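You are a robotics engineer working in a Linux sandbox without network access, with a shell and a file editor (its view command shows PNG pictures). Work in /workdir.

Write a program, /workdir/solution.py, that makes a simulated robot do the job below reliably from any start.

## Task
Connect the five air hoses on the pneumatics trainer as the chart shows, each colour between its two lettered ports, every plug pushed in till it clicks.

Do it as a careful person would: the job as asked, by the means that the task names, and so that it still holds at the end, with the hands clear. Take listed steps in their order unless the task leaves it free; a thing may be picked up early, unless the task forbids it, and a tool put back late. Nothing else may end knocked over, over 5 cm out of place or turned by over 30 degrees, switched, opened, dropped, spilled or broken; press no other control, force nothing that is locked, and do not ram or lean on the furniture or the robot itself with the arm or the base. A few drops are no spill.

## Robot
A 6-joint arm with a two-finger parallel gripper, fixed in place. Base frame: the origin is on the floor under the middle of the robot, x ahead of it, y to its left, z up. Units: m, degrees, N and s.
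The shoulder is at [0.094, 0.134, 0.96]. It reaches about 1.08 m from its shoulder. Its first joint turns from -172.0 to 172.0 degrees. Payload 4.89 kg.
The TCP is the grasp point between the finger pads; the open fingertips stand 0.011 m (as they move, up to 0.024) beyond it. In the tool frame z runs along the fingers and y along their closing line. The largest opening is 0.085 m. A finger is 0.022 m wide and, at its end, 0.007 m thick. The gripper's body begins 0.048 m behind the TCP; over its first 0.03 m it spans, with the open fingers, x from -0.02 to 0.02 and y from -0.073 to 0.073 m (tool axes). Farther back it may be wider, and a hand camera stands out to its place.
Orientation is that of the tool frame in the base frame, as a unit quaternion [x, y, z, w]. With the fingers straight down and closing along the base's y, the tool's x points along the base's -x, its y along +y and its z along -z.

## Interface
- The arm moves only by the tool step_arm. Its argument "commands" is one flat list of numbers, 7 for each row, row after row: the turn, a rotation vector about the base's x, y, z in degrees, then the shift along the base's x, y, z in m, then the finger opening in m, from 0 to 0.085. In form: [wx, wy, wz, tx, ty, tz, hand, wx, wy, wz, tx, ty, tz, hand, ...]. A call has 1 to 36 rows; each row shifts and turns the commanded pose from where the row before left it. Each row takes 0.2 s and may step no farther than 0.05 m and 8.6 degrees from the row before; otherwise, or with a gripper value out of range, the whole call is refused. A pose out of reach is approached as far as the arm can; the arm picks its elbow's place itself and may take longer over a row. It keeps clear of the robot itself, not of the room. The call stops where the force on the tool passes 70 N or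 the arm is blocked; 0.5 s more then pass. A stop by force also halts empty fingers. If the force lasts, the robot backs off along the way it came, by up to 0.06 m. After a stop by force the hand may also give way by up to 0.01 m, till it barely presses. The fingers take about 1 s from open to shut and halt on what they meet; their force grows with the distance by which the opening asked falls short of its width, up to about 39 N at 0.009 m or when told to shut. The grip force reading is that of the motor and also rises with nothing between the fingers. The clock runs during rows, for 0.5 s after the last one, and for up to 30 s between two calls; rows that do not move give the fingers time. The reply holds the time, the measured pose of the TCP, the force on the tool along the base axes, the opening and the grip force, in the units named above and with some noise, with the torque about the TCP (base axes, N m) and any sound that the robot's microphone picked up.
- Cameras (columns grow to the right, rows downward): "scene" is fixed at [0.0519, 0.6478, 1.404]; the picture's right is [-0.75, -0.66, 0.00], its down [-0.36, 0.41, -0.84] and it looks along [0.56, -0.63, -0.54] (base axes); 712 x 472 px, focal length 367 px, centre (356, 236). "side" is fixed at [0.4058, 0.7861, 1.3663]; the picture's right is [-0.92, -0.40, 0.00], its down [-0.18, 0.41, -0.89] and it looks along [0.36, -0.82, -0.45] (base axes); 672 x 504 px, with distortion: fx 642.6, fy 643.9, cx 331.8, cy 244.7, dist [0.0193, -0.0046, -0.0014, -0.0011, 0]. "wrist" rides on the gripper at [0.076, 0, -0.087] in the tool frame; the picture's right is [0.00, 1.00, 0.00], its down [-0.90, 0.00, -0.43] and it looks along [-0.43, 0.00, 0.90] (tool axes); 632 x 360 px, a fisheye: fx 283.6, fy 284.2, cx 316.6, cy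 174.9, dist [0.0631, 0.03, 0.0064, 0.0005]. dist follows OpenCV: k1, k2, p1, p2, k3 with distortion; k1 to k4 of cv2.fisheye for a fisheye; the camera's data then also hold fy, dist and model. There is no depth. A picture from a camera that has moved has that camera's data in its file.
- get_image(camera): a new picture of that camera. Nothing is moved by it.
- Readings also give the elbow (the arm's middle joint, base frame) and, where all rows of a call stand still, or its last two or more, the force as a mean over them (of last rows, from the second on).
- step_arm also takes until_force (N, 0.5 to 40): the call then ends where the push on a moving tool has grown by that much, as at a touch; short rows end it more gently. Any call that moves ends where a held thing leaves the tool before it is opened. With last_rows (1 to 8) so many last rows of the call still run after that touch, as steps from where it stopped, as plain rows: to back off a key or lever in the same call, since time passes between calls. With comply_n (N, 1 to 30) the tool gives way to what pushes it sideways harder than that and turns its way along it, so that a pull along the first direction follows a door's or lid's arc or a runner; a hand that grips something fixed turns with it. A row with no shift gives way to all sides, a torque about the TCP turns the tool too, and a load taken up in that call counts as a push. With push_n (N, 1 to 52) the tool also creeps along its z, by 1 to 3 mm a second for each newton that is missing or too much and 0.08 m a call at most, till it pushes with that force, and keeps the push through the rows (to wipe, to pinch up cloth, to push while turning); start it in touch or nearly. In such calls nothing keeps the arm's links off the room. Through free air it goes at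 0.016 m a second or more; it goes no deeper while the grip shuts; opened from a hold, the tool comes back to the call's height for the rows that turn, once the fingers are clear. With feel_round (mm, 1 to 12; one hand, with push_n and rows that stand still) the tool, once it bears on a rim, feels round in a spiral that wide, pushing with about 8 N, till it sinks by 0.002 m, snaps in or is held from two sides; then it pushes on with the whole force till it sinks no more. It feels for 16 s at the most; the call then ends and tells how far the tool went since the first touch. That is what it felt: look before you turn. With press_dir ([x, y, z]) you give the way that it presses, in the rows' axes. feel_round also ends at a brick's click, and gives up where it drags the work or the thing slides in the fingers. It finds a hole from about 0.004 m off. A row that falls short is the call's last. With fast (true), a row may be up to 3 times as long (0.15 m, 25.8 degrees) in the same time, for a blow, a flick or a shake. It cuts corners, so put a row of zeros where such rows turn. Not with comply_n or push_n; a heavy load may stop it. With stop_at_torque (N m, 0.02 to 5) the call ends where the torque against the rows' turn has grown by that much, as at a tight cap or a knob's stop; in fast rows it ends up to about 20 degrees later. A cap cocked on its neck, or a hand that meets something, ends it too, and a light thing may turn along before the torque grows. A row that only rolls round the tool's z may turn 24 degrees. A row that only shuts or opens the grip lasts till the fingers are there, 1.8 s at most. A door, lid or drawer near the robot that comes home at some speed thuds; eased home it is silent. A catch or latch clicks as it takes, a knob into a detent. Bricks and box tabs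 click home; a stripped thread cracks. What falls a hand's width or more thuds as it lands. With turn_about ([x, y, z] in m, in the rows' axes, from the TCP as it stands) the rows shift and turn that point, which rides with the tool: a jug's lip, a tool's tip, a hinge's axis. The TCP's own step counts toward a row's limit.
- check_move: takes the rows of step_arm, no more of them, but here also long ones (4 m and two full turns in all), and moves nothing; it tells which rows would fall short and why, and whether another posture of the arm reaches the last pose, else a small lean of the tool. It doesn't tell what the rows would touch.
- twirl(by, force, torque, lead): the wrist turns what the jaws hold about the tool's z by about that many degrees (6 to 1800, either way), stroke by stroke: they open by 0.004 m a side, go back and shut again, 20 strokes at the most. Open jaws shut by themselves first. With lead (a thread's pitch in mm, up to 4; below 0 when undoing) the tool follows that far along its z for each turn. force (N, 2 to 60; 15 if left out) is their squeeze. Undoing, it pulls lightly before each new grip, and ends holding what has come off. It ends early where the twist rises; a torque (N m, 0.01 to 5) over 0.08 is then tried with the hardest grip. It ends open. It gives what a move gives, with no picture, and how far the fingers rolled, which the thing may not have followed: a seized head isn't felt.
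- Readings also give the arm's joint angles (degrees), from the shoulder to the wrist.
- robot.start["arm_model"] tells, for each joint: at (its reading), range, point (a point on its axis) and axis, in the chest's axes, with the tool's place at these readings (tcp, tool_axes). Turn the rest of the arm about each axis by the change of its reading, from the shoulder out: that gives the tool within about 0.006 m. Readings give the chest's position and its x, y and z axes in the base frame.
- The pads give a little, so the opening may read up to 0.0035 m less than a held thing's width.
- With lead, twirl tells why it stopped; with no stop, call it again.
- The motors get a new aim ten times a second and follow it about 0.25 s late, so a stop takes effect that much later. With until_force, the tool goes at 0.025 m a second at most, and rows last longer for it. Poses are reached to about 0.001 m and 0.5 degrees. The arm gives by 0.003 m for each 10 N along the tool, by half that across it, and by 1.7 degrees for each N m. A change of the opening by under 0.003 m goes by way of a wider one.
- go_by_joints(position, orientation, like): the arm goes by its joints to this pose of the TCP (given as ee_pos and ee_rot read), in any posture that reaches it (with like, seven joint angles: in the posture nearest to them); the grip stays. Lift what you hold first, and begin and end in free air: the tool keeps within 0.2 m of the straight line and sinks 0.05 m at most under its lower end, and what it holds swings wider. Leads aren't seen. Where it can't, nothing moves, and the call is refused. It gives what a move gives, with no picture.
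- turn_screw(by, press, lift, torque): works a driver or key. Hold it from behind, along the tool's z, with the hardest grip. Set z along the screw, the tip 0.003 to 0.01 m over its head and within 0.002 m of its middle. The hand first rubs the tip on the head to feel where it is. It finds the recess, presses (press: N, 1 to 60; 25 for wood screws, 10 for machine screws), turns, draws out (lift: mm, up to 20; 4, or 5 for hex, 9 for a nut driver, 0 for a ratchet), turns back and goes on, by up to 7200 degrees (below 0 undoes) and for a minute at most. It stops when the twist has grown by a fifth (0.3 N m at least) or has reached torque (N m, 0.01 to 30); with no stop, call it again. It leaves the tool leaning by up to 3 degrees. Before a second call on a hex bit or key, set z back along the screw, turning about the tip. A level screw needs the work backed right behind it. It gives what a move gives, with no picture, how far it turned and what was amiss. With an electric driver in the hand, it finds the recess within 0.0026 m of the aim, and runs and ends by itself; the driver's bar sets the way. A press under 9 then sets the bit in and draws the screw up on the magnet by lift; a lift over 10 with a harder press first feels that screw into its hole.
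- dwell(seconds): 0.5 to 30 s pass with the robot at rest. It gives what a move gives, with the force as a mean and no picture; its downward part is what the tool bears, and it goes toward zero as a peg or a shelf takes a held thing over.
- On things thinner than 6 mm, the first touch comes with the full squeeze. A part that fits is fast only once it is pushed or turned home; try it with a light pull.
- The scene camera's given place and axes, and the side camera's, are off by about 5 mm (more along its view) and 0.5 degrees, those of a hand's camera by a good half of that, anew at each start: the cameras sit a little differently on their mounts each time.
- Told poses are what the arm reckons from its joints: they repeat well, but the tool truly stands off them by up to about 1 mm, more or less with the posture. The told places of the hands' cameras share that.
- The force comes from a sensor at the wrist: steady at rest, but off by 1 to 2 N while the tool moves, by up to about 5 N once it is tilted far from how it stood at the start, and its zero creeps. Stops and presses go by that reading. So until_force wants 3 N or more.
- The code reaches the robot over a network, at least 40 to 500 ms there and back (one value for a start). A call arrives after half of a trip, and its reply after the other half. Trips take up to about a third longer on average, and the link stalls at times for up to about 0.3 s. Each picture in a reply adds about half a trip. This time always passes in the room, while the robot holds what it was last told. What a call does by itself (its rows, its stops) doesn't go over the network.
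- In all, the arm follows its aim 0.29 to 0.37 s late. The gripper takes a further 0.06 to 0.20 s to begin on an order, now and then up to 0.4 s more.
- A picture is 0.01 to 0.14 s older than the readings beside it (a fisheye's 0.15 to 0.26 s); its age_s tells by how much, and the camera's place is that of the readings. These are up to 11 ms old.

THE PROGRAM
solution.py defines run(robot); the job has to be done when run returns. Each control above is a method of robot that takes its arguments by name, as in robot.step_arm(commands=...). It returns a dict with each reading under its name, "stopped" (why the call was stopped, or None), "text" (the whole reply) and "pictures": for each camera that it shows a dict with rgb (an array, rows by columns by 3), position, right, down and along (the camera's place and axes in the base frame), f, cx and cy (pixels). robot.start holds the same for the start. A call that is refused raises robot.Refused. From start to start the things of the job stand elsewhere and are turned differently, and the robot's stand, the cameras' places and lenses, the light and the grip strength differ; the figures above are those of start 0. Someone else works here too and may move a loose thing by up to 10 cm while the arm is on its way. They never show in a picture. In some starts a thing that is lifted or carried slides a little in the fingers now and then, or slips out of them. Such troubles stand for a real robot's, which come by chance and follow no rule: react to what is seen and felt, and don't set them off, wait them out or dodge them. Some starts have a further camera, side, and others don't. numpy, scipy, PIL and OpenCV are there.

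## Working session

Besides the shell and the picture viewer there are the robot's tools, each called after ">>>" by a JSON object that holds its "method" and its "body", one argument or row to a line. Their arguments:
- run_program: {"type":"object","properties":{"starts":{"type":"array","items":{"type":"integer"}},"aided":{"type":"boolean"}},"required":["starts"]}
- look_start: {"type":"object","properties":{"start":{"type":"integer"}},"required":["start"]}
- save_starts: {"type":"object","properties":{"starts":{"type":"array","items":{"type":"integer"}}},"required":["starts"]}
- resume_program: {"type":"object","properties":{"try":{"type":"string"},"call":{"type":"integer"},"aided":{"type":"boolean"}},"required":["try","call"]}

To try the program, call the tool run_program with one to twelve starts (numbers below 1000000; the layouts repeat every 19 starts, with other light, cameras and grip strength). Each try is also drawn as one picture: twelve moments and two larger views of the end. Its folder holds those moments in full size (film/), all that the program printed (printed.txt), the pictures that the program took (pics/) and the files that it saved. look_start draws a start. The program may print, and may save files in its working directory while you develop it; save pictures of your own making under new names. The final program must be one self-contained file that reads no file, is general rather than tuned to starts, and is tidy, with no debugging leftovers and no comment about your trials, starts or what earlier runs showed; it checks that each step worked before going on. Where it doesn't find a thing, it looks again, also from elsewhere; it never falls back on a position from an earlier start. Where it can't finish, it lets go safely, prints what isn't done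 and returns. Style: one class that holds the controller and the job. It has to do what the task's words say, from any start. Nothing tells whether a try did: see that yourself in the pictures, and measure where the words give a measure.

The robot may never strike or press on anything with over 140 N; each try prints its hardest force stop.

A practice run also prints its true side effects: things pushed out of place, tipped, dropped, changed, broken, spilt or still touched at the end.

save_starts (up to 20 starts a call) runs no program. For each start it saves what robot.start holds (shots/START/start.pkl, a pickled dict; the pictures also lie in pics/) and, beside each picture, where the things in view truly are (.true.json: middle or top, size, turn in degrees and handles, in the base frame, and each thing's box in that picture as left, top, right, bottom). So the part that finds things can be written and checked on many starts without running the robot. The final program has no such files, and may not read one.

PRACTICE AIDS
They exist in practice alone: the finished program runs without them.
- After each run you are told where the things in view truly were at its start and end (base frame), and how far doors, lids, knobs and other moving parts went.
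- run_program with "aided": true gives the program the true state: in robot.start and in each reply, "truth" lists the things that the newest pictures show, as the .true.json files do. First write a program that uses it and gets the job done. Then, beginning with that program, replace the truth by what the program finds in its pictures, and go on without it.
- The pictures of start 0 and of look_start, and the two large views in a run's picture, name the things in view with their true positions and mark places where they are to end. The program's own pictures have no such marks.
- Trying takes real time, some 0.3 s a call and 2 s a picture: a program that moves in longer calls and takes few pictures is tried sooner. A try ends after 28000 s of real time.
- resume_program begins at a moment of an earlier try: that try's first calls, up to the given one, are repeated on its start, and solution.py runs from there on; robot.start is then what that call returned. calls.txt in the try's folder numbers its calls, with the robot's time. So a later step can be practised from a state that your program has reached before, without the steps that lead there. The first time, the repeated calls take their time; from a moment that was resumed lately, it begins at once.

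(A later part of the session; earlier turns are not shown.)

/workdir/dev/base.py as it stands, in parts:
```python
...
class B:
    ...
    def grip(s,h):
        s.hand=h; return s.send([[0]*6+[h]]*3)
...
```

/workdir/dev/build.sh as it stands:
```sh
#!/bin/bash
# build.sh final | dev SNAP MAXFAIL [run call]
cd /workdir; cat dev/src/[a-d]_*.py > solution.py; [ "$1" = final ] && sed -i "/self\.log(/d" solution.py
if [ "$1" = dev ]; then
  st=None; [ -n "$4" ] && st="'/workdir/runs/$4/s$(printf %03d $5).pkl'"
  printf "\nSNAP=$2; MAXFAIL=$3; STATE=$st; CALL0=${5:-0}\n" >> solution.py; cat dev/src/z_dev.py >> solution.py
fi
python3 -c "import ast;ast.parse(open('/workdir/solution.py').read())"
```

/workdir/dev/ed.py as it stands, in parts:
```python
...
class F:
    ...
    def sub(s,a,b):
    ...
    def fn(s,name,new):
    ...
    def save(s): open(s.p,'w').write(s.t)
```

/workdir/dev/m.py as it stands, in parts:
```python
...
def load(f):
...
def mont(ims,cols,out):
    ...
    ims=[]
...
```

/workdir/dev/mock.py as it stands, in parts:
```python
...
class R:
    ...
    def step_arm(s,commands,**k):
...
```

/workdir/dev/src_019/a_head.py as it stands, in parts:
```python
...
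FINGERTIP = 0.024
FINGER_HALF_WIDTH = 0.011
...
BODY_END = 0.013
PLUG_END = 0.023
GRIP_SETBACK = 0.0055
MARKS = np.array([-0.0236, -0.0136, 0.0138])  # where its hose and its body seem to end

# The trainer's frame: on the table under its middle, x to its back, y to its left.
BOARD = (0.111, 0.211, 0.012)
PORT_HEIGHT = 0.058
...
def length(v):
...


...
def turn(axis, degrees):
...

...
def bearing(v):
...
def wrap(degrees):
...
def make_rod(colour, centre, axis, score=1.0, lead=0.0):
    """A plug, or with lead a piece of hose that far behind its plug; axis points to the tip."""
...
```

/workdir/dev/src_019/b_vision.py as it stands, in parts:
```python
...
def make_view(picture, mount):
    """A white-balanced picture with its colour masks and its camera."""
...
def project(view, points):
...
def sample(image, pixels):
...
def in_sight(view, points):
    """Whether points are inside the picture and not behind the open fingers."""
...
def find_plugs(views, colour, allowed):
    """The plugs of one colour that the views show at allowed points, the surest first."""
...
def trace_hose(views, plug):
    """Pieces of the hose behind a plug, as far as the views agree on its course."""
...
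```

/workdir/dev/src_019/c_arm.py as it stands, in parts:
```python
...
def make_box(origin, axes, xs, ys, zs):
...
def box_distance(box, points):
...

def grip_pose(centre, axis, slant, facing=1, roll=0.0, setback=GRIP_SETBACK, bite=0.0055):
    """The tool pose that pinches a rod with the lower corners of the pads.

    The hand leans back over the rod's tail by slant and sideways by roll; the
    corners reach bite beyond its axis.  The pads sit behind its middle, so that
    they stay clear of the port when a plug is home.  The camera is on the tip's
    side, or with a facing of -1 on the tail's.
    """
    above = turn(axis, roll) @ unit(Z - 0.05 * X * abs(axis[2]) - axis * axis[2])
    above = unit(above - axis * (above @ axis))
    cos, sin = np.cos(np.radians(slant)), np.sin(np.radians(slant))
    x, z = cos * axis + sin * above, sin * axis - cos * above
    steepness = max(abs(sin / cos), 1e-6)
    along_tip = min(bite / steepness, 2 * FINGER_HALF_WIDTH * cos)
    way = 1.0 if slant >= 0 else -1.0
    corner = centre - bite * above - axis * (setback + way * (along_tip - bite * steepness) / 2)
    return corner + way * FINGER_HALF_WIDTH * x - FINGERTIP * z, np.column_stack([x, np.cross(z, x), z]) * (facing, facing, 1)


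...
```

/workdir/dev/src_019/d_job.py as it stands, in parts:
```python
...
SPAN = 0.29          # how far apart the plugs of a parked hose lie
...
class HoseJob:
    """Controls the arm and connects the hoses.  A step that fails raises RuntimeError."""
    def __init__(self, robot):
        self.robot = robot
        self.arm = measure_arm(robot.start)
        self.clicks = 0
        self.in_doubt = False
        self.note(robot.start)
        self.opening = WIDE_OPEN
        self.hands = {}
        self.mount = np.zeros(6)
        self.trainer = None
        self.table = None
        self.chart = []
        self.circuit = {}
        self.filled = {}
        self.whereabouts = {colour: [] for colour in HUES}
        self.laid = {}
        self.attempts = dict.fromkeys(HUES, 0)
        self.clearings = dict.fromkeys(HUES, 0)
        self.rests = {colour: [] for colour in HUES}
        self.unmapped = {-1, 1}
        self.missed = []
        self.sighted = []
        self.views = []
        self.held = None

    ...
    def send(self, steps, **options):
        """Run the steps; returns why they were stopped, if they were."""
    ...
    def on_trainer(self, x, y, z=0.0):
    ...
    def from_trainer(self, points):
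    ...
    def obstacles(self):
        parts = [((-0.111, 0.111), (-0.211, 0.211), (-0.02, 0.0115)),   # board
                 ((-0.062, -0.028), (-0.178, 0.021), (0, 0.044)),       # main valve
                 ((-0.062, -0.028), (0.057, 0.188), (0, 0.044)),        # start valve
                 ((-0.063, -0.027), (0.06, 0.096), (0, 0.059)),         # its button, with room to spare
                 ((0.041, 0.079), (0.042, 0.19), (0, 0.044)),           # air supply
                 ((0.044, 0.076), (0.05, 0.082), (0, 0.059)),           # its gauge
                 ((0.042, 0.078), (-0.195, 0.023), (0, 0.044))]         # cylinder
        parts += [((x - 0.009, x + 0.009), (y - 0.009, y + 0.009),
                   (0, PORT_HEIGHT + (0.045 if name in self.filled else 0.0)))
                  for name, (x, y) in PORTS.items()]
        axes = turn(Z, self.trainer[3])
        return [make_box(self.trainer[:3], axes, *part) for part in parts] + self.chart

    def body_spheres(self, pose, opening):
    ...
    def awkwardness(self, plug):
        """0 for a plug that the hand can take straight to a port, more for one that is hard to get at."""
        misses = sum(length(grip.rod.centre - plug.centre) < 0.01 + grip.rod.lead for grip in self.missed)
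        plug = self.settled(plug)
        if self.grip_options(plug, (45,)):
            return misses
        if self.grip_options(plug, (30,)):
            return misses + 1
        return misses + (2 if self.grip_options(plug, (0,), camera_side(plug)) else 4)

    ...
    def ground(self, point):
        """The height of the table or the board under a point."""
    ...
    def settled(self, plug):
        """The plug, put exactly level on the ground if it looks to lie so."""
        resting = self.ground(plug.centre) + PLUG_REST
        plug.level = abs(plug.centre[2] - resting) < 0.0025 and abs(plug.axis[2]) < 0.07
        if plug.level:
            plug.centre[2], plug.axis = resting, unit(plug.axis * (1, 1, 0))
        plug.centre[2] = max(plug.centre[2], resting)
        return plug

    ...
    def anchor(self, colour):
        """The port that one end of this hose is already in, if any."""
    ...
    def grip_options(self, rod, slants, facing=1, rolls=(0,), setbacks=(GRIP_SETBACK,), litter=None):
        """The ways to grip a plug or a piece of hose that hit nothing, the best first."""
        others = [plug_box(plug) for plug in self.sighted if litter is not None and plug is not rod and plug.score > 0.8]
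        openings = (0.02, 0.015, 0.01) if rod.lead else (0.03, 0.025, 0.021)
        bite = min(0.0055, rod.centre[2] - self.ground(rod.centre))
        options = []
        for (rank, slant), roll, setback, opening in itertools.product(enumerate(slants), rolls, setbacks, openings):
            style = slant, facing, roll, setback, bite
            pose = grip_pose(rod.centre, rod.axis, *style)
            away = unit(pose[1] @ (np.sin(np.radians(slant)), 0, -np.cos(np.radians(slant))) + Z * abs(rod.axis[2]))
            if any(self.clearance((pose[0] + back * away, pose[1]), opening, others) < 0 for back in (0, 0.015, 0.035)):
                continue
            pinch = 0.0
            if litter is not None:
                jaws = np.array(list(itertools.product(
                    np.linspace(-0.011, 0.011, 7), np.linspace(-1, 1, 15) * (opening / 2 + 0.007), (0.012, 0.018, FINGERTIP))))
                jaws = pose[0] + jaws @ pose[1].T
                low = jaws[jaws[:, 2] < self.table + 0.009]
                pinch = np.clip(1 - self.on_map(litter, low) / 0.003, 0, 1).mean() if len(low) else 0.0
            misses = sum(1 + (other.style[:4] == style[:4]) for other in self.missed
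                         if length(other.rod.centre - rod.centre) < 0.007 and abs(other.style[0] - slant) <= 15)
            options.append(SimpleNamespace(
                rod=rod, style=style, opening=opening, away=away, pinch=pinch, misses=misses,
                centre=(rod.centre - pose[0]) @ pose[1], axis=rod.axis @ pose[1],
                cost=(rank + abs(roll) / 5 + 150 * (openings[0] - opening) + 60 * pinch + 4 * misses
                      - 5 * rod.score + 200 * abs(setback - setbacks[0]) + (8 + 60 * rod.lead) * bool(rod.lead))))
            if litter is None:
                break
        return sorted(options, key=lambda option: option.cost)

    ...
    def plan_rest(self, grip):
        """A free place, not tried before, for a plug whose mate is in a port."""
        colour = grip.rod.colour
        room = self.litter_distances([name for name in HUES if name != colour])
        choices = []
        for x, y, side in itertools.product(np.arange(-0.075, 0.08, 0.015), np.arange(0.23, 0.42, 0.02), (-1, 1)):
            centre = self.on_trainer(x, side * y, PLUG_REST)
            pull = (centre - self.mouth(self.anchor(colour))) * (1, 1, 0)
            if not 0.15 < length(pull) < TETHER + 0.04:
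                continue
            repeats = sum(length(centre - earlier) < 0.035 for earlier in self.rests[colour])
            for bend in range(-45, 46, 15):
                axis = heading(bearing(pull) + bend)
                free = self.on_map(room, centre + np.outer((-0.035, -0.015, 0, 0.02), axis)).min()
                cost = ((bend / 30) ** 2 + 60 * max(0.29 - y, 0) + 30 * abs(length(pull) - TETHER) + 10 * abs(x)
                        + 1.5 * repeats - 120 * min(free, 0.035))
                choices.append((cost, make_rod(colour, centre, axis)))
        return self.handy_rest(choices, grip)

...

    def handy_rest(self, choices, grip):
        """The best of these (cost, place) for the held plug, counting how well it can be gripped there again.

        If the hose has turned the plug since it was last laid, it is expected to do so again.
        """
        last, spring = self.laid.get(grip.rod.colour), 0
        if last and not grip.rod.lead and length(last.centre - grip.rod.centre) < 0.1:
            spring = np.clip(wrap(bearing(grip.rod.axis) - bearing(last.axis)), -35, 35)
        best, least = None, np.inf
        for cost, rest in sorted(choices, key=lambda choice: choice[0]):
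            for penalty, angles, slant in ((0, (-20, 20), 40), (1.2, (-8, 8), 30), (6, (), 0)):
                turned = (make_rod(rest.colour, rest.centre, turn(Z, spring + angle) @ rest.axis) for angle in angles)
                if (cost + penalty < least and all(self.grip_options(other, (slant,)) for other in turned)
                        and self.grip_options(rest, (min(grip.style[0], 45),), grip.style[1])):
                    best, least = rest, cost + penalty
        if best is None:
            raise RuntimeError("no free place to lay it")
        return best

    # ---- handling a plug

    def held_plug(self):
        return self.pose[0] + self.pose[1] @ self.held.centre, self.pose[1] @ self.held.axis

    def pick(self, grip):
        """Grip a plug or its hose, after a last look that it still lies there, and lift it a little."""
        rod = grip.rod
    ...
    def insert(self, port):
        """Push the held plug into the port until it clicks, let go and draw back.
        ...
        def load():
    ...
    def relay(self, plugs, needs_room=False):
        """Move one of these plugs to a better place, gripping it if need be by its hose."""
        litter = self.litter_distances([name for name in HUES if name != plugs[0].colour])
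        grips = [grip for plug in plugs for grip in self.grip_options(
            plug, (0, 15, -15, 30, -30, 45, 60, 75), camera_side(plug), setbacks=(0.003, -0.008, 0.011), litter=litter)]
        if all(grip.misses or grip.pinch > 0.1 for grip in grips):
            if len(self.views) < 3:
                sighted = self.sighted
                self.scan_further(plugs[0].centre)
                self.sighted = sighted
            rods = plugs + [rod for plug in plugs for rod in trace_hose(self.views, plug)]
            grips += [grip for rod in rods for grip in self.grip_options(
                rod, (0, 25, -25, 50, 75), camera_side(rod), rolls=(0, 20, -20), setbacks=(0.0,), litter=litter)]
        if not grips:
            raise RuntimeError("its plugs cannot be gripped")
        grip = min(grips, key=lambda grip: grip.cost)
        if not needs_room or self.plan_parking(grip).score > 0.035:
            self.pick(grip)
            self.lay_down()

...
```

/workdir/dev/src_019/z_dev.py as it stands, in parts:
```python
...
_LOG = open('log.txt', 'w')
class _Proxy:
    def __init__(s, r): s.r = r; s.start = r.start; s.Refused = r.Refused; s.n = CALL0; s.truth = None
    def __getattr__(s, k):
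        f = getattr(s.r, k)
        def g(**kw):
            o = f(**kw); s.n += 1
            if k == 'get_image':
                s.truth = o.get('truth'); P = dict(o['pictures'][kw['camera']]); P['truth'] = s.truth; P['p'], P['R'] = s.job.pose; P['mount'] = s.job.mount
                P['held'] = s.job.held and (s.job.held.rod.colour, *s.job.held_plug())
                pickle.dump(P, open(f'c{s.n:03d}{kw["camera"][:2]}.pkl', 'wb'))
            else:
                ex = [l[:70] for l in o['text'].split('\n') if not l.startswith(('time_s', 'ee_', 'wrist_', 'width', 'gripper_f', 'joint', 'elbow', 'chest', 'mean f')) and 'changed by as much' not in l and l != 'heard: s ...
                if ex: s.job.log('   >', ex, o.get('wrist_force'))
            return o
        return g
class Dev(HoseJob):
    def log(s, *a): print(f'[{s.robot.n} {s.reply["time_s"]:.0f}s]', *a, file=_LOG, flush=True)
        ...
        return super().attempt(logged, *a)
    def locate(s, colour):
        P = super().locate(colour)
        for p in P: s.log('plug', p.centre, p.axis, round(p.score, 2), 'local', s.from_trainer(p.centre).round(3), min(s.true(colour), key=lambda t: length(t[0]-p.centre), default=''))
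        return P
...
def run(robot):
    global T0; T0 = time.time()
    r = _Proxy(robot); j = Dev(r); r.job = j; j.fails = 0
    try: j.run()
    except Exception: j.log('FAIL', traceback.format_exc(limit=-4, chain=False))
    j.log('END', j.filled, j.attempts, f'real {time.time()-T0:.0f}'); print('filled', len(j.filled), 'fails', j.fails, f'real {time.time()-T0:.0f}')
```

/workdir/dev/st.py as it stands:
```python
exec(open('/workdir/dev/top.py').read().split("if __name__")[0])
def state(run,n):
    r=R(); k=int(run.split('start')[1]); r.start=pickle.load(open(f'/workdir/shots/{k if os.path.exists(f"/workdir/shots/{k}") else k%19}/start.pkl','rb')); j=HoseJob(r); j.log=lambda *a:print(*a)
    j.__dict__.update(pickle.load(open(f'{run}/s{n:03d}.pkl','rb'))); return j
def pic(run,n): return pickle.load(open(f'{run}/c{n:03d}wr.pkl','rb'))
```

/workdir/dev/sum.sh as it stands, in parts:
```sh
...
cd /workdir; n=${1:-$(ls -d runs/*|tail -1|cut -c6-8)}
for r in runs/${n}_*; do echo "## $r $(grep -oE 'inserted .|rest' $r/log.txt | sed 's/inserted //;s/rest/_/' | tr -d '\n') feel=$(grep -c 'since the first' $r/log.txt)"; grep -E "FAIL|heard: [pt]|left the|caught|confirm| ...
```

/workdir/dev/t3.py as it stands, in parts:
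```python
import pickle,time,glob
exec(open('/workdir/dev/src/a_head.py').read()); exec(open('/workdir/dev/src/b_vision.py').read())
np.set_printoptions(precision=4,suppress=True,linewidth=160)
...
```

View /workdir/v/m1.png

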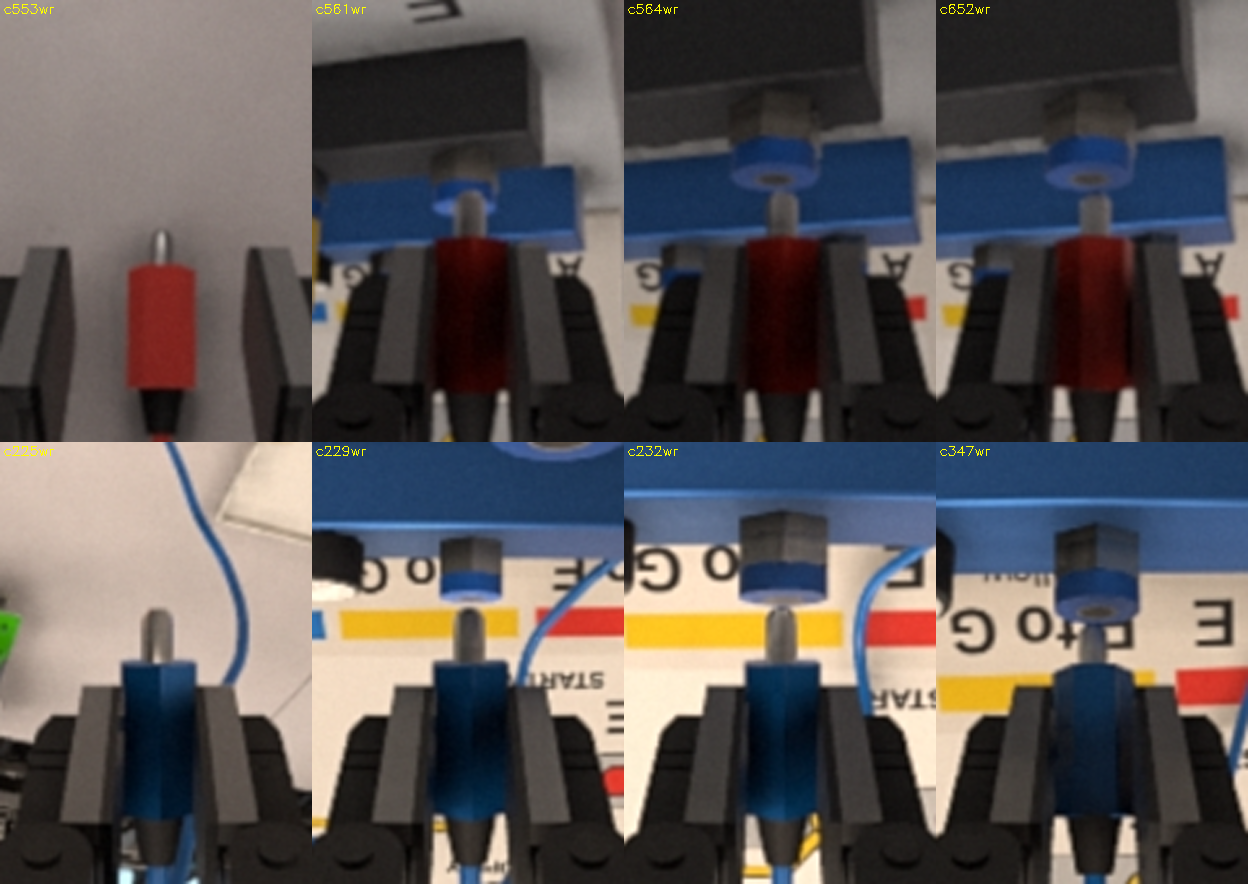

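View /workdir/v/m.png

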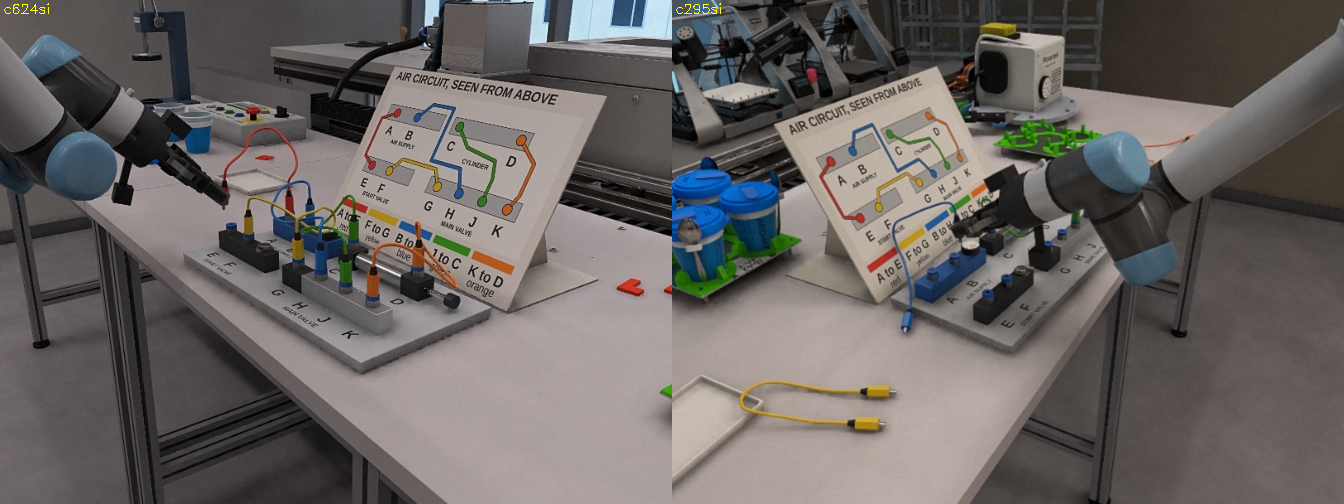

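```bash
cd /workdir && cat > solution.py <<'E'
import pickle, numpy as np
def run(robot):
    P = pickle.load(open('/workdir/runs/019_start115/c232wr.pkl','rb'))
    print('believed', P['held'])
    def show():
        o = robot.get_image(camera='wrist')
        print([(t['centre'], t.get('tilt')) for t in o['truth'] if t['name']=='blue hose plug'], o.get('ee_pos'))
    show()
    robot.step_arm(commands=[0,0,0,0,0,-0.0007,0]*20, until_force=9); show()
    robot.step_arm(commands=[0,0,0,0,0,0.003,0]+[0]*7)
    print(robot.step_arm(commands=[0]*70, push_n=18, press_dir=[0,0,-1], feel_round=4)['stopped']); show()
E
```

```text
(no output)
```

>>> {"method": "resume_program", "body": {
  "try": "019_start115",
  "call": 232,
  "aided": true
}}

```text
start 115: the program ran to its end; ended at 508 s after 6 calls; force stops 0; side effects: air blue hose b is still touched; picture: runs/020_start115/film.png
truly, at the start (base frame, m): red air hose middle [0.938, -0.164, 0.853]; red hose plug middle [0.84, -0.154, 0.856], turned -171.0 degrees; red hose plug middle [0.843, -0.193, 0.856], turned 163.0 degrees; yellow air hose middle [0.783, 0.478, 0.859]; yellow hose plug middle [0.684, 0.481, 0.856], turned 8.0 degrees; yellow hose plug middle [0.693, 0.442, 0.856], turned -150.0 degrees; blue air hose middle [0.838, -0.304, 0.853]; blue hose plug middle [0.741, -0.291, 0.856], turned -176.0 degrees; blue hose plug middle [0.744, -0.331, 0.856], turned -155.0 degrees; green air hose middle [0.874, 0.469, 0.853]; green hose plug middle [0.784, 0.509, 0.856], turned 98.0 degrees; green hose plug middle [0.775, 0.47, 0.856], turned 157.0 degrees; orange air hose middle [0.793, 0.368, 0.853]; orange hose plug middle [0.695, 0.381, 0.856], turned -174.0 degrees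; orange hose plug middle [0.698, 0.341, 0.856], turned 179.0 degrees
truly, at the end (base frame, m): red air hose middle [0.938, -0.164, 0.853]; red hose plug middle [0.84, -0.154, 0.856], turned -171.0 degrees; red hose plug middle [0.843, -0.193, 0.856], turned 163.0 degrees; yellow air hose middle [0.886, 0.524, 0.86]; yellow hose plug middle [0.788, 0.51, 0.856], turned -104.0 degrees; yellow hose plug middle [0.81, 0.461, 0.856], turned -131.0 degrees; blue air hose middle [0.915, 0.236, 0.912]; blue hose plug middle [0.855, 0.202, 0.922], turned 24.0 degrees; blue hose plug middle [0.87, 0.338, 0.86], turned 18.0 degrees; green air hose middle [0.806, 0.064, 0.939]; green hose plug middle [0.855, 0.096, 0.921], turned 147.0 degrees; green hose plug middle [0.743, -0.005, 0.921], turned -9.0 degrees; orange air hose middle [0.757, -0.562, 0.855]; orange hose plug middle [0.718, -0.415, 0.86], turned -74.0 degrees; orange hose plug middle [0.697, -0.704, 0.856], turned -30.0 degrees; pneumatics trainer middle [0.795, 0.096, 0.879], turned -94.0 degrees
believed ('blue', array([0.86281816, 0.20143351, 0.93302233]), array([ 4.86027951e-04, -4.21634529e-03, -9.99990993e-01]))
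[([0.861, 0.201, 0.933], 11), ([0.869, 0.338, 0.86], 78)] None
[([0.86, 0.201, 0.93], 11), ([0.869, 0.338, 0.86], 79)] None
stopped in row 10: it sank and bears again, or is held from two sides; the commanded pose is now the measured one
[([0.855, 0.202, 0.922], 10), ([0.87, 0.338, 0.86], 79)] None
```

```bash
cd /workdir && dev/build.sh dev 1 60; r=runs/019_start127; awk '{n=substr($1,2)+0} (n>=232 && n<=280) || (n>=750 && n<=800)' $r/log.txt | sed -E 's/ +/ /g; s/array//g' | cut -c1-150 | grep -v advance; python3 dev/m.py 2 1 $r/c237wr.pkl $r/c239wr.pkl $r/c24[12]s?.pkl $r/c25[34]s?.pkl
```

```text
[232 568s] inserted J
[239 581s] plug [ 0.7554 -0.1782 0.858 ] [-0.8351 -0.4326 -0.3398] 1.0 local [-0.053 -0.221 0.008] 
[239 581s] pick [ 0.7868 -0.1618 0.8676] [0. 1. 0. 0. 0.0055] lead 0.037 0.01 pinch 0.0
[248 614s] plug [ 0.7535 -0.1792 0.858 ] [-0.854 -0.4495 -0.262 ] 1.05 local [-0.055 -0.222 0.008] 
[250 620s] pick [ 0.7854 -0.1624 0.8658] [-25. 1. 0. 0. 0.004] lead 0.037 0.02 pinch 0.0
[260 652s] plug [ 0.7535 -0.1792 0.858 ] [-0.8519 -0.4479 -0.2713] 1.05 local [-0.055 -0.222 0.008] 
[262 660s] pick [ 0.7933 -0.1513 0.8678] [0. 1. 0. 0. 0.0055] lead 0.051000000000000004 0.01 pinch 0.0
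[272 692s] plug [ 0.7535 -0.1791 0.8581] [-0.8551 -0.452 -0.254 ] 1.06 local [-0.055 -0.222 0.008] 
[274 699s] pick [ 0.7855 -0.1636 0.8679] [25. 1. 0. 0. 0.0055] lead 0.037 0.015 pinch 0.0
[752 1933s] pull [ 0.8 -2.6 -5.3] 0.0111
[756 1946s] inserted E
[761 1955s] plug [ 0.7534 -0.1789 0.8585] [-0.8561 -0.4414 -0.2687] 1.06 local [-0.055 -0.222 0.009] 
[763 1961s] pick [ 0.7933 -0.1511 0.8681] [-25. 1. 0. 0. 0.0055] lead 0.051000000000000004 0.015 pinch 0.0
[773 1996s] plug [ 0.7533 -0.1789 0.8579] [-0.8597 -0.4429 -0.2545] 1.05 local [-0.055 -0.222 0.008] 
[775 2002s] pick [ 0.7852 -0.1627 0.8671] [-25. 1. -20. 0. 0.0054] lead 0.037 0.02 pinch 0.0
[780 2017s] held [ 0.0061 -0. 0.0248] 0.0029 39.8
[780 2017s] rest [-0.045 -0.31 0.0065] [ 0.0318 -0.9995 0. ]
[792 2060s] plug [ 0.7441 -0.2273 0.8609] [-0.7776 -0.5906 -0.2158] 1.06 local [-0.066 -0.27 0.011] 
[792 2060s] pick [ 0.7441 -0.2273 0.8609] [45. 1. 0. 0.0055 0.0055] lead 0.0 0.03 pinch 0.0
[798 2076s] held [-0.0036 -0. 0.024 ] 0.0148 39.7
```

View /workdir/v/m.png

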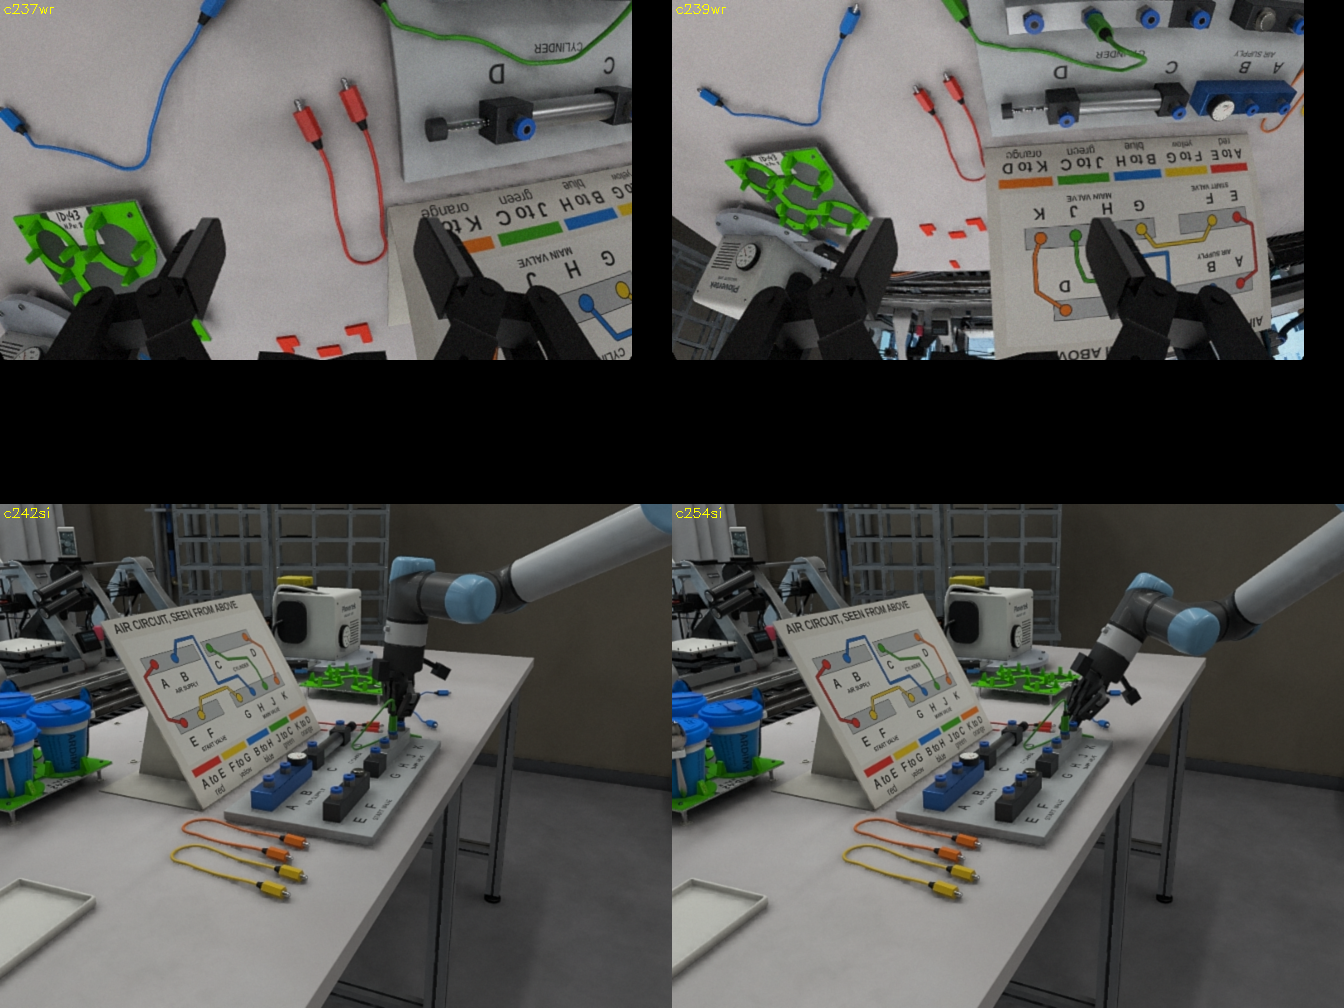

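```bash
cd /workdir && cat > /tmp/a.py <<'E'
exec(open('/workdir/dev/st.py').read())
run='runs/019_start127'; j=state(run,233)
for n,op in ((242,0.01),(254,0.02),(266,0.01),(278,0.015),(767,0.015)):
    f=glob.glob(f'{run}/c{n}s*.pkl')+glob.glob(f'{run}/c{n-1}s*.pkl')
    P=pickle.load(open(f[0],'rb')); s=j.body_spheres((P['p'],P['R']),op)
    low=s[np.argmin(s[:,2]-s[:,3])]
    print(n,'lowest',j.from_trainer(low[:3])*1000,[round(float((box_distance(b,s[:,:3])-s[:,3]).min()*1000),1) for b in np.array(j.obstacles(),object)[[0,1,16]]])
E
python3 /tmp/a.py 2>&1 | tail -8 | cut -c1-200 || true
```

```text
Traceback (most recent call last):
  File "/tmp/a.py", line 7, in <module>
    print(n,'lowest',j.from_trainer(low[:3])*1000,[round(float((box_distance(b,s[:,:3])-s[:,3]).min()*1000),1) for b in np.array(j.obstacles(),object)[[0,1,16]]])
                                                                                                                        ~~~~~~~~^^^^^^^^^^^^^^^^^^^^^^
ValueError: could not broadcast input array from shape (3,3) into shape (3,)
```

```bash
cd /workdir && sed -i 's/np.array(j.obstacles(),object)\[\[0,1,16\]\]/[j.obstacles()[k] for k in (0,1,16)]/' /tmp/a.py && python3 /tmp/a.py 2>&1 | tail -8 | cut -c1-200; r=runs/019_start127; python3 dev/m.py 3 3 340,170,480,280 $r/c242si.pkl $r/c254si.pkl $r/c278si.pkl
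```

```text
242 lowest [ -22.704 -221.97    16.281] [4.8, 6.6, 3.0]
254 lowest [ -15.298 -222.916   16.094] [4.6, 4.3, 11.1]
266 lowest [ -29.798 -201.433   16.258] [4.8, 1.1, 2.3]
278 lowest [ -11.208 -216.927   16.504] [5.0, 5.0, 1.5]
767 lowest [ -29.492 -193.95    16.388] [4.9, 0.6, 15.8]
```

View /workdir/v/m.png

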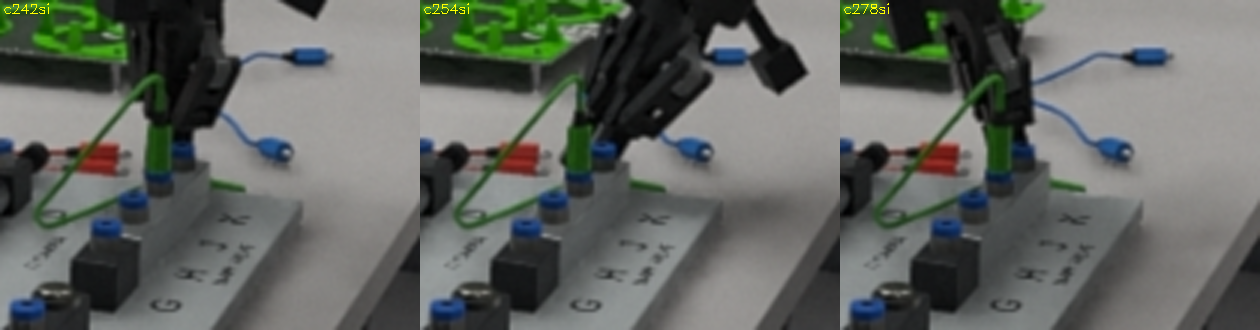

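```bash
cd /workdir && cat > /tmp/a.py <<'E'
exec(open('/workdir/dev/st.py').read())
run='runs/019_start127'; j=state(run,233); ims=[]
for vs,n,op in (((235,237,239),242,0.01),((246,248,250),254,0.02)):
    V=[make_view(pic(run,k),j.mount) for k in vs]; pl=find_plugs(V,'green',j.is_loose_place)[0]; T=trace_hose(V,pl)
    print([ (j.from_trainer(t.centre)*1000).round() for t in T])
    P=pickle.load(open(f'{run}/c{n}si.pkl','rb'))
    for v in V:
        c=project(v,T[0].centre); S=5; M=np.array([[S,0,200-S*c[0]],[0,S,200-S*c[1]]]); im=cv2.warpAffine(v.picture['rgb'][...,::-1].copy(),M,(400,400),flags=cv2.INTER_CUBIC)
        q=lambda p:((project(v,np.array(p))-c)*S+200).astype(np.int32)
        for t in T: cv2.circle(im,tuple(map(int,q(t.centre))),3,(0,0,255),-1)
        for s in (1,-1): cv2.polylines(im,[q([P['p']+P['R']@(x,s*y,0.024) for x,y in ((-.011,op/2),(.011,op/2),(.011,op/2+.007),(-.011,op/2+.007))])],True,(255,0,255),1)
        ims.append(im)
mont(ims,3,'v/m.png')
E
python3 /tmp/a.py | sed 's/array//g'
```

```text
[([ -21., -206.,   18.]), ([ -15., -194.,   18.]), ([ -10., -181.,   19.]), ([  -6., -167.,   19.]), ([  -5., -154.,   20.])]
[([ -23., -207.,   16.]), ([ -14., -196.,   18.]), ([ -10., -183.,   18.]), ([  -6., -169.,   18.]), ([  -4., -155.,   19.])]
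```

View /workdir/v/m.png

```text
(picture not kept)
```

```bash
cd /workdir && cat > solution.py <<'E'
import pickle, numpy as np
def run(robot):
    P = pickle.load(open('/workdir/runs/019_start127/c242si.pkl','rb'))
    d = P['p'] - np.array(robot.start['ee_pos']); print('shift', d.round(4), robot.start['wrist_force'], robot.start['width'])
    o = robot.step_arm(commands=[0,0,0,*(d/9),0.01]*9, until_force=4); print(o['stopped'], o['wrist_force'], (np.array(o['ee_pos'])-P['p']).round(4))
    u = d/np.linalg.norm(d)
    robot.step_arm(commands=[0,0,0,*(-0.008*u),0.01]+[0,0,0,0,0,0,0.01]*2)
    for k in range(6):
        o = robot.step_arm(commands=[0,0,0,*(0.002*u),0.01]+[0,0,0,0,0,0,0.01]*2); print((np.array(o['ee_pos'])-P['p']).round(4), o['wrist_force'], o['wrist_torque'])
E
```

```text
(no output)
```

>>> {"method": "resume_program", "body": {
  "try": "019_start127",
  "call": 240
}}

```text
start 127: the program ran to its end; ended at 605 s after 8 calls; force stops 0; side effects: air trainer is still touched; air green hose is still touched; picture: runs/021_start127/film.png
truly, at the start (base frame, m): red air hose middle [0.946, -0.202, 0.853]; red hose plug middle [0.846, -0.198, 0.856], turned -176.0 degrees; red hose plug middle [0.857, -0.236, 0.856], turned -156.0 degrees; yellow air hose middle [0.845, 0.379, 0.853]; yellow hose plug middle [0.748, 0.4, 0.856], turned 179.0 degrees; yellow hose plug middle [0.748, 0.36, 0.856], turned 175.0 degrees; blue air hose middle [0.87, -0.336, 0.853]; blue hose plug middle [0.789, -0.28, 0.856], turned 157.0 degrees; blue hose plug middle [0.774, -0.317, 0.856], turned 178.0 degrees; green air hose middle [0.832, 0.466, 0.853]; green hose plug middle [0.74, 0.499, 0.856], turned 161.0 degrees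; green hose plug middle [0.734, 0.459, 0.856], turned 159.0 degrees; orange air hose middle [0.877, 0.294, 0.853]; orange hose plug middle [0.783, 0.325, 0.856], turned 175.0 degrees; orange hose plug middle [0.779, 0.286, 0.856], turned 168.0 degrees
truly, at the end (base frame, m): red air hose middle [0.946, -0.202, 0.853]; red hose plug middle [0.846, -0.198, 0.856], turned -176.0 degrees; red hose plug middle [0.857, -0.236, 0.856], turned -156.0 degrees; yellow air hose middle [0.844, 0.366, 0.853]; yellow hose plug middle [0.75, 0.4, 0.856], turned 145.0 degrees; yellow hose plug middle [0.748, 0.36, 0.856], turned 97.0 degrees; blue air hose middle [0.83, -0.414, 0.858]; blue hose plug middle [0.789, -0.551, 0.857], turned -54.0 degrees; blue hose plug middle [0.748, -0.289, 0.858], turned -48.0 degrees; green air hose middle [0.796, -0.071, 0.898]; green hose plug middle [0.76, -0.062, 0.921], turned -176.0 degrees; green hose plug middle [0.754, -0.18, 0.86], turned 28.0 degrees; orange air hose middle [0.877, 0.294, 0.853]; orange hose plug middle [0.783, 0.325, 0.856], turned 114.0 degrees; orange hose plug middle [0.779, 0.286, 0.856], turned 168.0 degrees; pneumatics trainer middle [0.802, 0.045, 0.879], turned -88.0 degrees
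shift [ 0.0008  0.0007 -0.0246] [-0.5, -0.5, 1.0] 0.01
None [-0.6, -0.7, 0.9] [0.0005 0.0004 0.0004]
[-0.0003 -0.0009  0.0071] [-0.3, -0.7, 0.6] [0.1, -0.03, 0.0]
[ 0.0008 -0.0004  0.0049] [-0.6, 0.0, 0.7] [-0.01, -0.07, 0.0]
[0.0005 0.0004 0.002 ] [-0.6, -0.1, 0.9] [0.0, -0.09, 0.0]
[0.0005 0.0003 0.0003] [-0.5, -0.1, 1.7] [0.04, -0.06, 0.01]
[0.0005 0.0002 0.0001] [-1.0, 0.2, 4.4] [0.04, -0.09, 0.01]
[0.0006 0.0002 0.    ] [-1.7, 0.5, 8.7] [0.07, -0.02, 0.01]
```

```bash
cd /workdir && dev/build.sh dev 1 60; cat > /tmp/a.py <<'E'
exec(open('/workdir/dev/st.py').read())
j,V=load('runs/019_start116'); V=V[-5:]
xs=np.arange(-0.105,-0.07,0.0005); ys=np.arange(-0.19,0.19,0.0005); G=np.stack(np.meshgrid(xs,ys,indexing='ij'),-1)
out=[]
for h in np.arange(0.010,0.021,0.001):
    W=np.dstack([G,np.full(G.shape[:2],h)])@turn(Z,j.trainer[3]).T+j.trainer[:3]
    I=[sample(v.rgb.mean(2),project(v,W)) for v in V[1:3]]; I=[i-cv2.GaussianBlur(i,(0,0),6) for i in I]; m=in_sight(V[1],W)&in_sight(V[2],W)
    out.append((round(h*1000),round(float(np.corrcoef(I[0][m],I[1][m])[0,1]),2)))
print(out)
ims=[]
for v in (V[0],V[1],V[2],V[4]):
    S=1.6; im=cv2.resize(v.picture['rgb'][...,::-1].copy(),None,fx=S,fy=S,interpolation=cv2.INTER_CUBIC)
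    B=j.obstacles()[:7]; B[0]=make_box(j.trainer[:3],turn(Z,j.trainer[3]),(-.111,.111),(-.211,.211),(0,.016))
    for c,A,hf in B:
        for k in range(3):
            for s,t in itertools.product((-1,1),repeat=2):
                p=np.zeros((30,3)); p[:,k]=np.linspace(-1,1,30); p[:,(k+1)%3]=s; p[:,(k+2)%3]=t
                if (p[:,2]>-1).any(): cv2.polylines(im,[(((project(v,c+(p*hf)@A.T)+.5)*S-.5)*16).astype(np.int32)],False,(255,0,255),1,cv2.LINE_AA,4)
    c=project(v,j.on_trainer(0,0,0.03))*S; x0=int(np.clip(c[0]-350,0,im.shape[1]-700)); y0=int(np.clip(c[1]-200,0,im.shape[0]-400)); ims.append(im[y0:y0+400,x0:x0+700])
mont(ims,2,'v/m.png')
E
python3 /tmp/a.py
```

```text
[(10, -0.02), (11, -0.07), (12, -0.06), (13, 0.11), (14, 0.41), (15, 0.72), (16, 0.85), (17, 0.69), (18, 0.39), (19, 0.14), (20, 0.03)]
```

View /workdir/v/m.png

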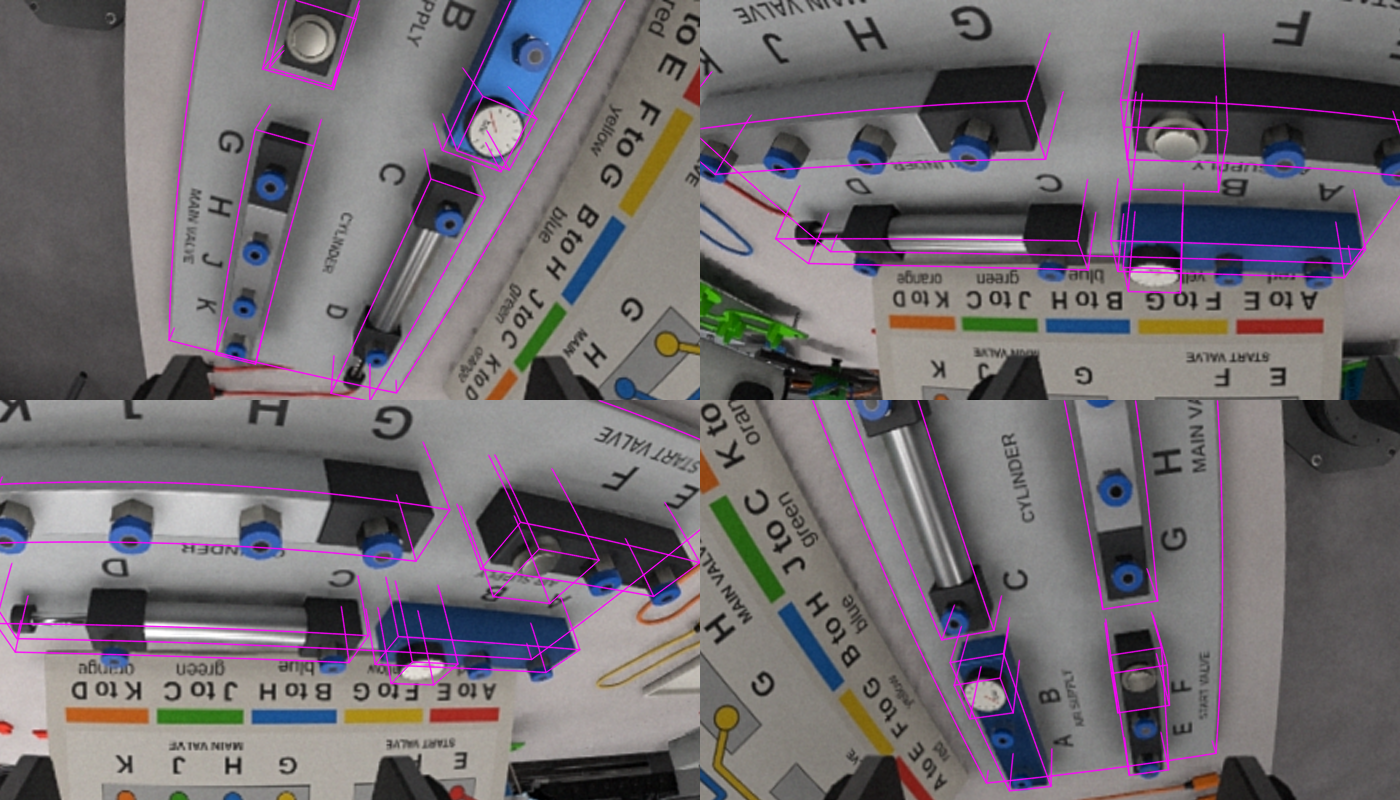

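```bash
cd /workdir && python3 - <<'E'
import sys; sys.path.insert(0,'dev')
from ed import F
h=F('a_head.py'); h.sub("BOARD = (0.111, 0.211, 0.012)","BOARD = (0.111, 0.211, 0.016)"); h.save()
f=F('d_job.py')
f.sub("(-0.02, 0.0115)),   # board","(-0.02, 0.015)),    # board")
f.sub("""        self.missed = []
""","""        self.missed = []
        self.shunned = []
""")
f.sub("""        misses = sum(length(grip.rod.centre - plug.centre) < 0.01 + grip.rod.lead for grip in self.missed)
""","""        misses = sum(length(grip.rod.centre - plug.centre) < 0.01 + grip.rod.lead for grip in self.missed)
        misses += 3 * sum(length(other.centre - plug.centre) < 0.02 for other in self.shunned)
""")
f.sub("""        if not grips:
            raise RuntimeError("its plugs cannot be gripped")
""","""        if not grips:
            self.shunned += plugs
            raise RuntimeError("its plugs cannot be gripped")
""")
f.sub("""        plug.centre[2] = max(plug.centre[2], resting)
""","""        plug.centre[2] = max(plug.centre[2], resting + 0.7 * BODY_END * abs(plug.axis[2]))
""")
f.sub("""        bite = min(0.0055, rod.centre[2] - self.ground(rod.centre))
""","")
f.sub("""            style = slant, facing, roll, setback, bite
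            pose = grip_pose(rod.centre, rod.axis, *style)
""","""            position, axes = grip_pose(rod.centre, rod.axis, slant, facing, roll, setback)
            lowest = position[2] + FINGERTIP * axes[2, 2] - FINGER_HALF_WIDTH * abs(axes[2, 0])
            style = slant, facing, roll, setback, BITE - np.clip(self.ground(rod.centre) - lowest, 0, 0.003)
            pose = grip_pose(rod.centre, rod.axis, *style)
""")
f.fn('handy_rest','''
    def handy_rest(self, choices, grip):
        """The best of these (cost, place) for the held plug, counting how well the hose can be gripped again.

        If the hose has turned the plug since it was last laid, it is expected to do so again.
        """
        colour, spring = grip.rod.colour, 0
        last = self.laid.get(colour)
        if last and not grip.rod.lead and length(last.centre - grip.rod.centre) < 0.1:
            spring = np.clip(wrap(bearing(grip.rod.axis) - bearing(last.axis)), -35, 35)
        best, least = None, np.inf
        for cost, rest in sorted(choices, key=lambda choice: choice[0]):
            if cost >= least:
                break
            if not self.grip_options(rest, (min(grip.style[0], 45),), grip.style[1]):
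                continue
            if not self.anchor(colour):
                cost += 0.4 * self.awkwardness(make_rod(colour, rest.centre - SPAN * rest.axis, -rest.axis))
            for penalty, angles, slant in ((0, (-20, 20), 40), (1.2, (-8, 8), 30), (6, (), 0)):
                turned = (make_rod(colour, rest.centre, turn(Z, spring + angle) @ rest.axis) for angle in angles)
                if cost + penalty < least and all(self.grip_options(other, (slant,)) for other in turned):
                    best, least = rest, cost + penalty
        if best is None:
            raise RuntimeError("no free place to lay it")
        return best
''')
f.save()
g=F('c_arm.py'); g.sub("bite=0.0055","bite=BITE"); g.save()
h=F('a_head.py'); h.sub("GRIP_SETBACK = 0.0055\n","GRIP_SETBACK = 0.0055\nBITE = 0.0055\n"); h.save()
z=F('z_dev.py')
z.sub("    def locate(s, colour):","""    def send(s, steps, **o):
        if DROPS and s.held and len(steps) > 8 and 'push_n' not in o and s.fails < 99 and _D['n'] < DROPS and _D['rng'].random() < 0.0035 * len(steps):
            k = int(_D['rng'].integers(1, len(steps))); HoseJob.send(s, steps[:k], **o); _D['n'] += 1
            s.log('FORCED DROP', s.held.rod.colour, s.from_trainer(s.pose[0]), sys._getframe(2).f_code.co_name)
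            s.robot.step_arm(commands=[0, 0, 0, 0, 0, 0, 0.026] * 4); steps = np.zeros((3, 6)); o = {}
        return super().send(steps, **o)
    def locate(s, colour):""")
z.sub("    global T0; T0 = time.time()\n","    global T0; T0 = time.time(); _D['rng'] = np.random.default_rng(int(robot.start['pictures']['wrist']['rgb'].sum()))\n")
z.sub("class _Proxy:","_D = {'n': 0}\nclass _Proxy:")
z.save()
t=open('dev/build.sh').read().replace("MAXFAIL=$3;","MAXFAIL=$3; DROPS=${DROPS:-0};"); open('dev/build.sh','w').write(t)
E
sed -i 's/FAIL|heard/FAIL|FORCED|heard/' dev/sum.sh
DROPS=4 dev/build.sh dev 1 25 && (timeout 550 python3 dev/mock.py 0 3 8 13 > /tmp/m1 2>&1 & timeout 550 python3 dev/mock.py 0 6 14 18 > /tmp/m2 2>&1; wait; cut -c1-260 /tmp/m1 /tmp/m2)
```

```text
3 [ 0.688 -0.07 ]  0_r(-0.04,0.49,-90) 45J 45C 40B 45H 35D 45K 30F 45G 45A 45E {} {}  54s
8 [ 0.85  -0.059]  0_r(-0.08,0.42,-97) -15_g(-0.08,0.32,-97) 35J 45C 0_y(-0.04,0.37,-97) 0_o(0.00,0.29,-97) 0_b(-0.02,0.34,-97) 45_b(0.02,0.59,83) 45B 45H 45D 45K 45F 45G 45A 45E {} {}  73s
13 [0.79  0.044]  0_b(-0.04,-0.44,90) 0_g(-0.02,-0.32,110) 45J 45C 0_y(-0.02,-0.32,110) 0_o(0.00,0.29,-90) 45B 45H 0_r(-0.08,-0.37,100) 45D 45K 45F 45G 45A 45E {} {}  93s
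6 [0.745 0.031]  0_b(-0.02,-0.59,-130) 0_g(-0.08,0.39,-100) 45J 45C 0_o(-0.08,0.34,-100) 0_y(-0.02,0.32,-100) 45B 45H 0_r(-0.02,-0.29,100) 45D 45K 45F 45G 45A 45E {} {}  90s
14 [ 0.707 -0.118]  15_b(-0.04,0.79,110) 45J 45C 0_y(-0.06,-0.29,100) 0_o(0.12,0.29,-90) 45B 45H 0_r(0.04,0.29,-80) 45D 45K 45F 45G 45A 45E {} {}  77s
18 [0.82  0.121]  -15_g(-0.06,-0.57,-140) 45J 45C 0_o(-0.06,-0.57,-140) 40B 45H 45D 45K -15_y(-0.06,-0.32,100) 45F 45G 0_r(0.02,-0.29,80) 45A 45E {} {}  103s
```

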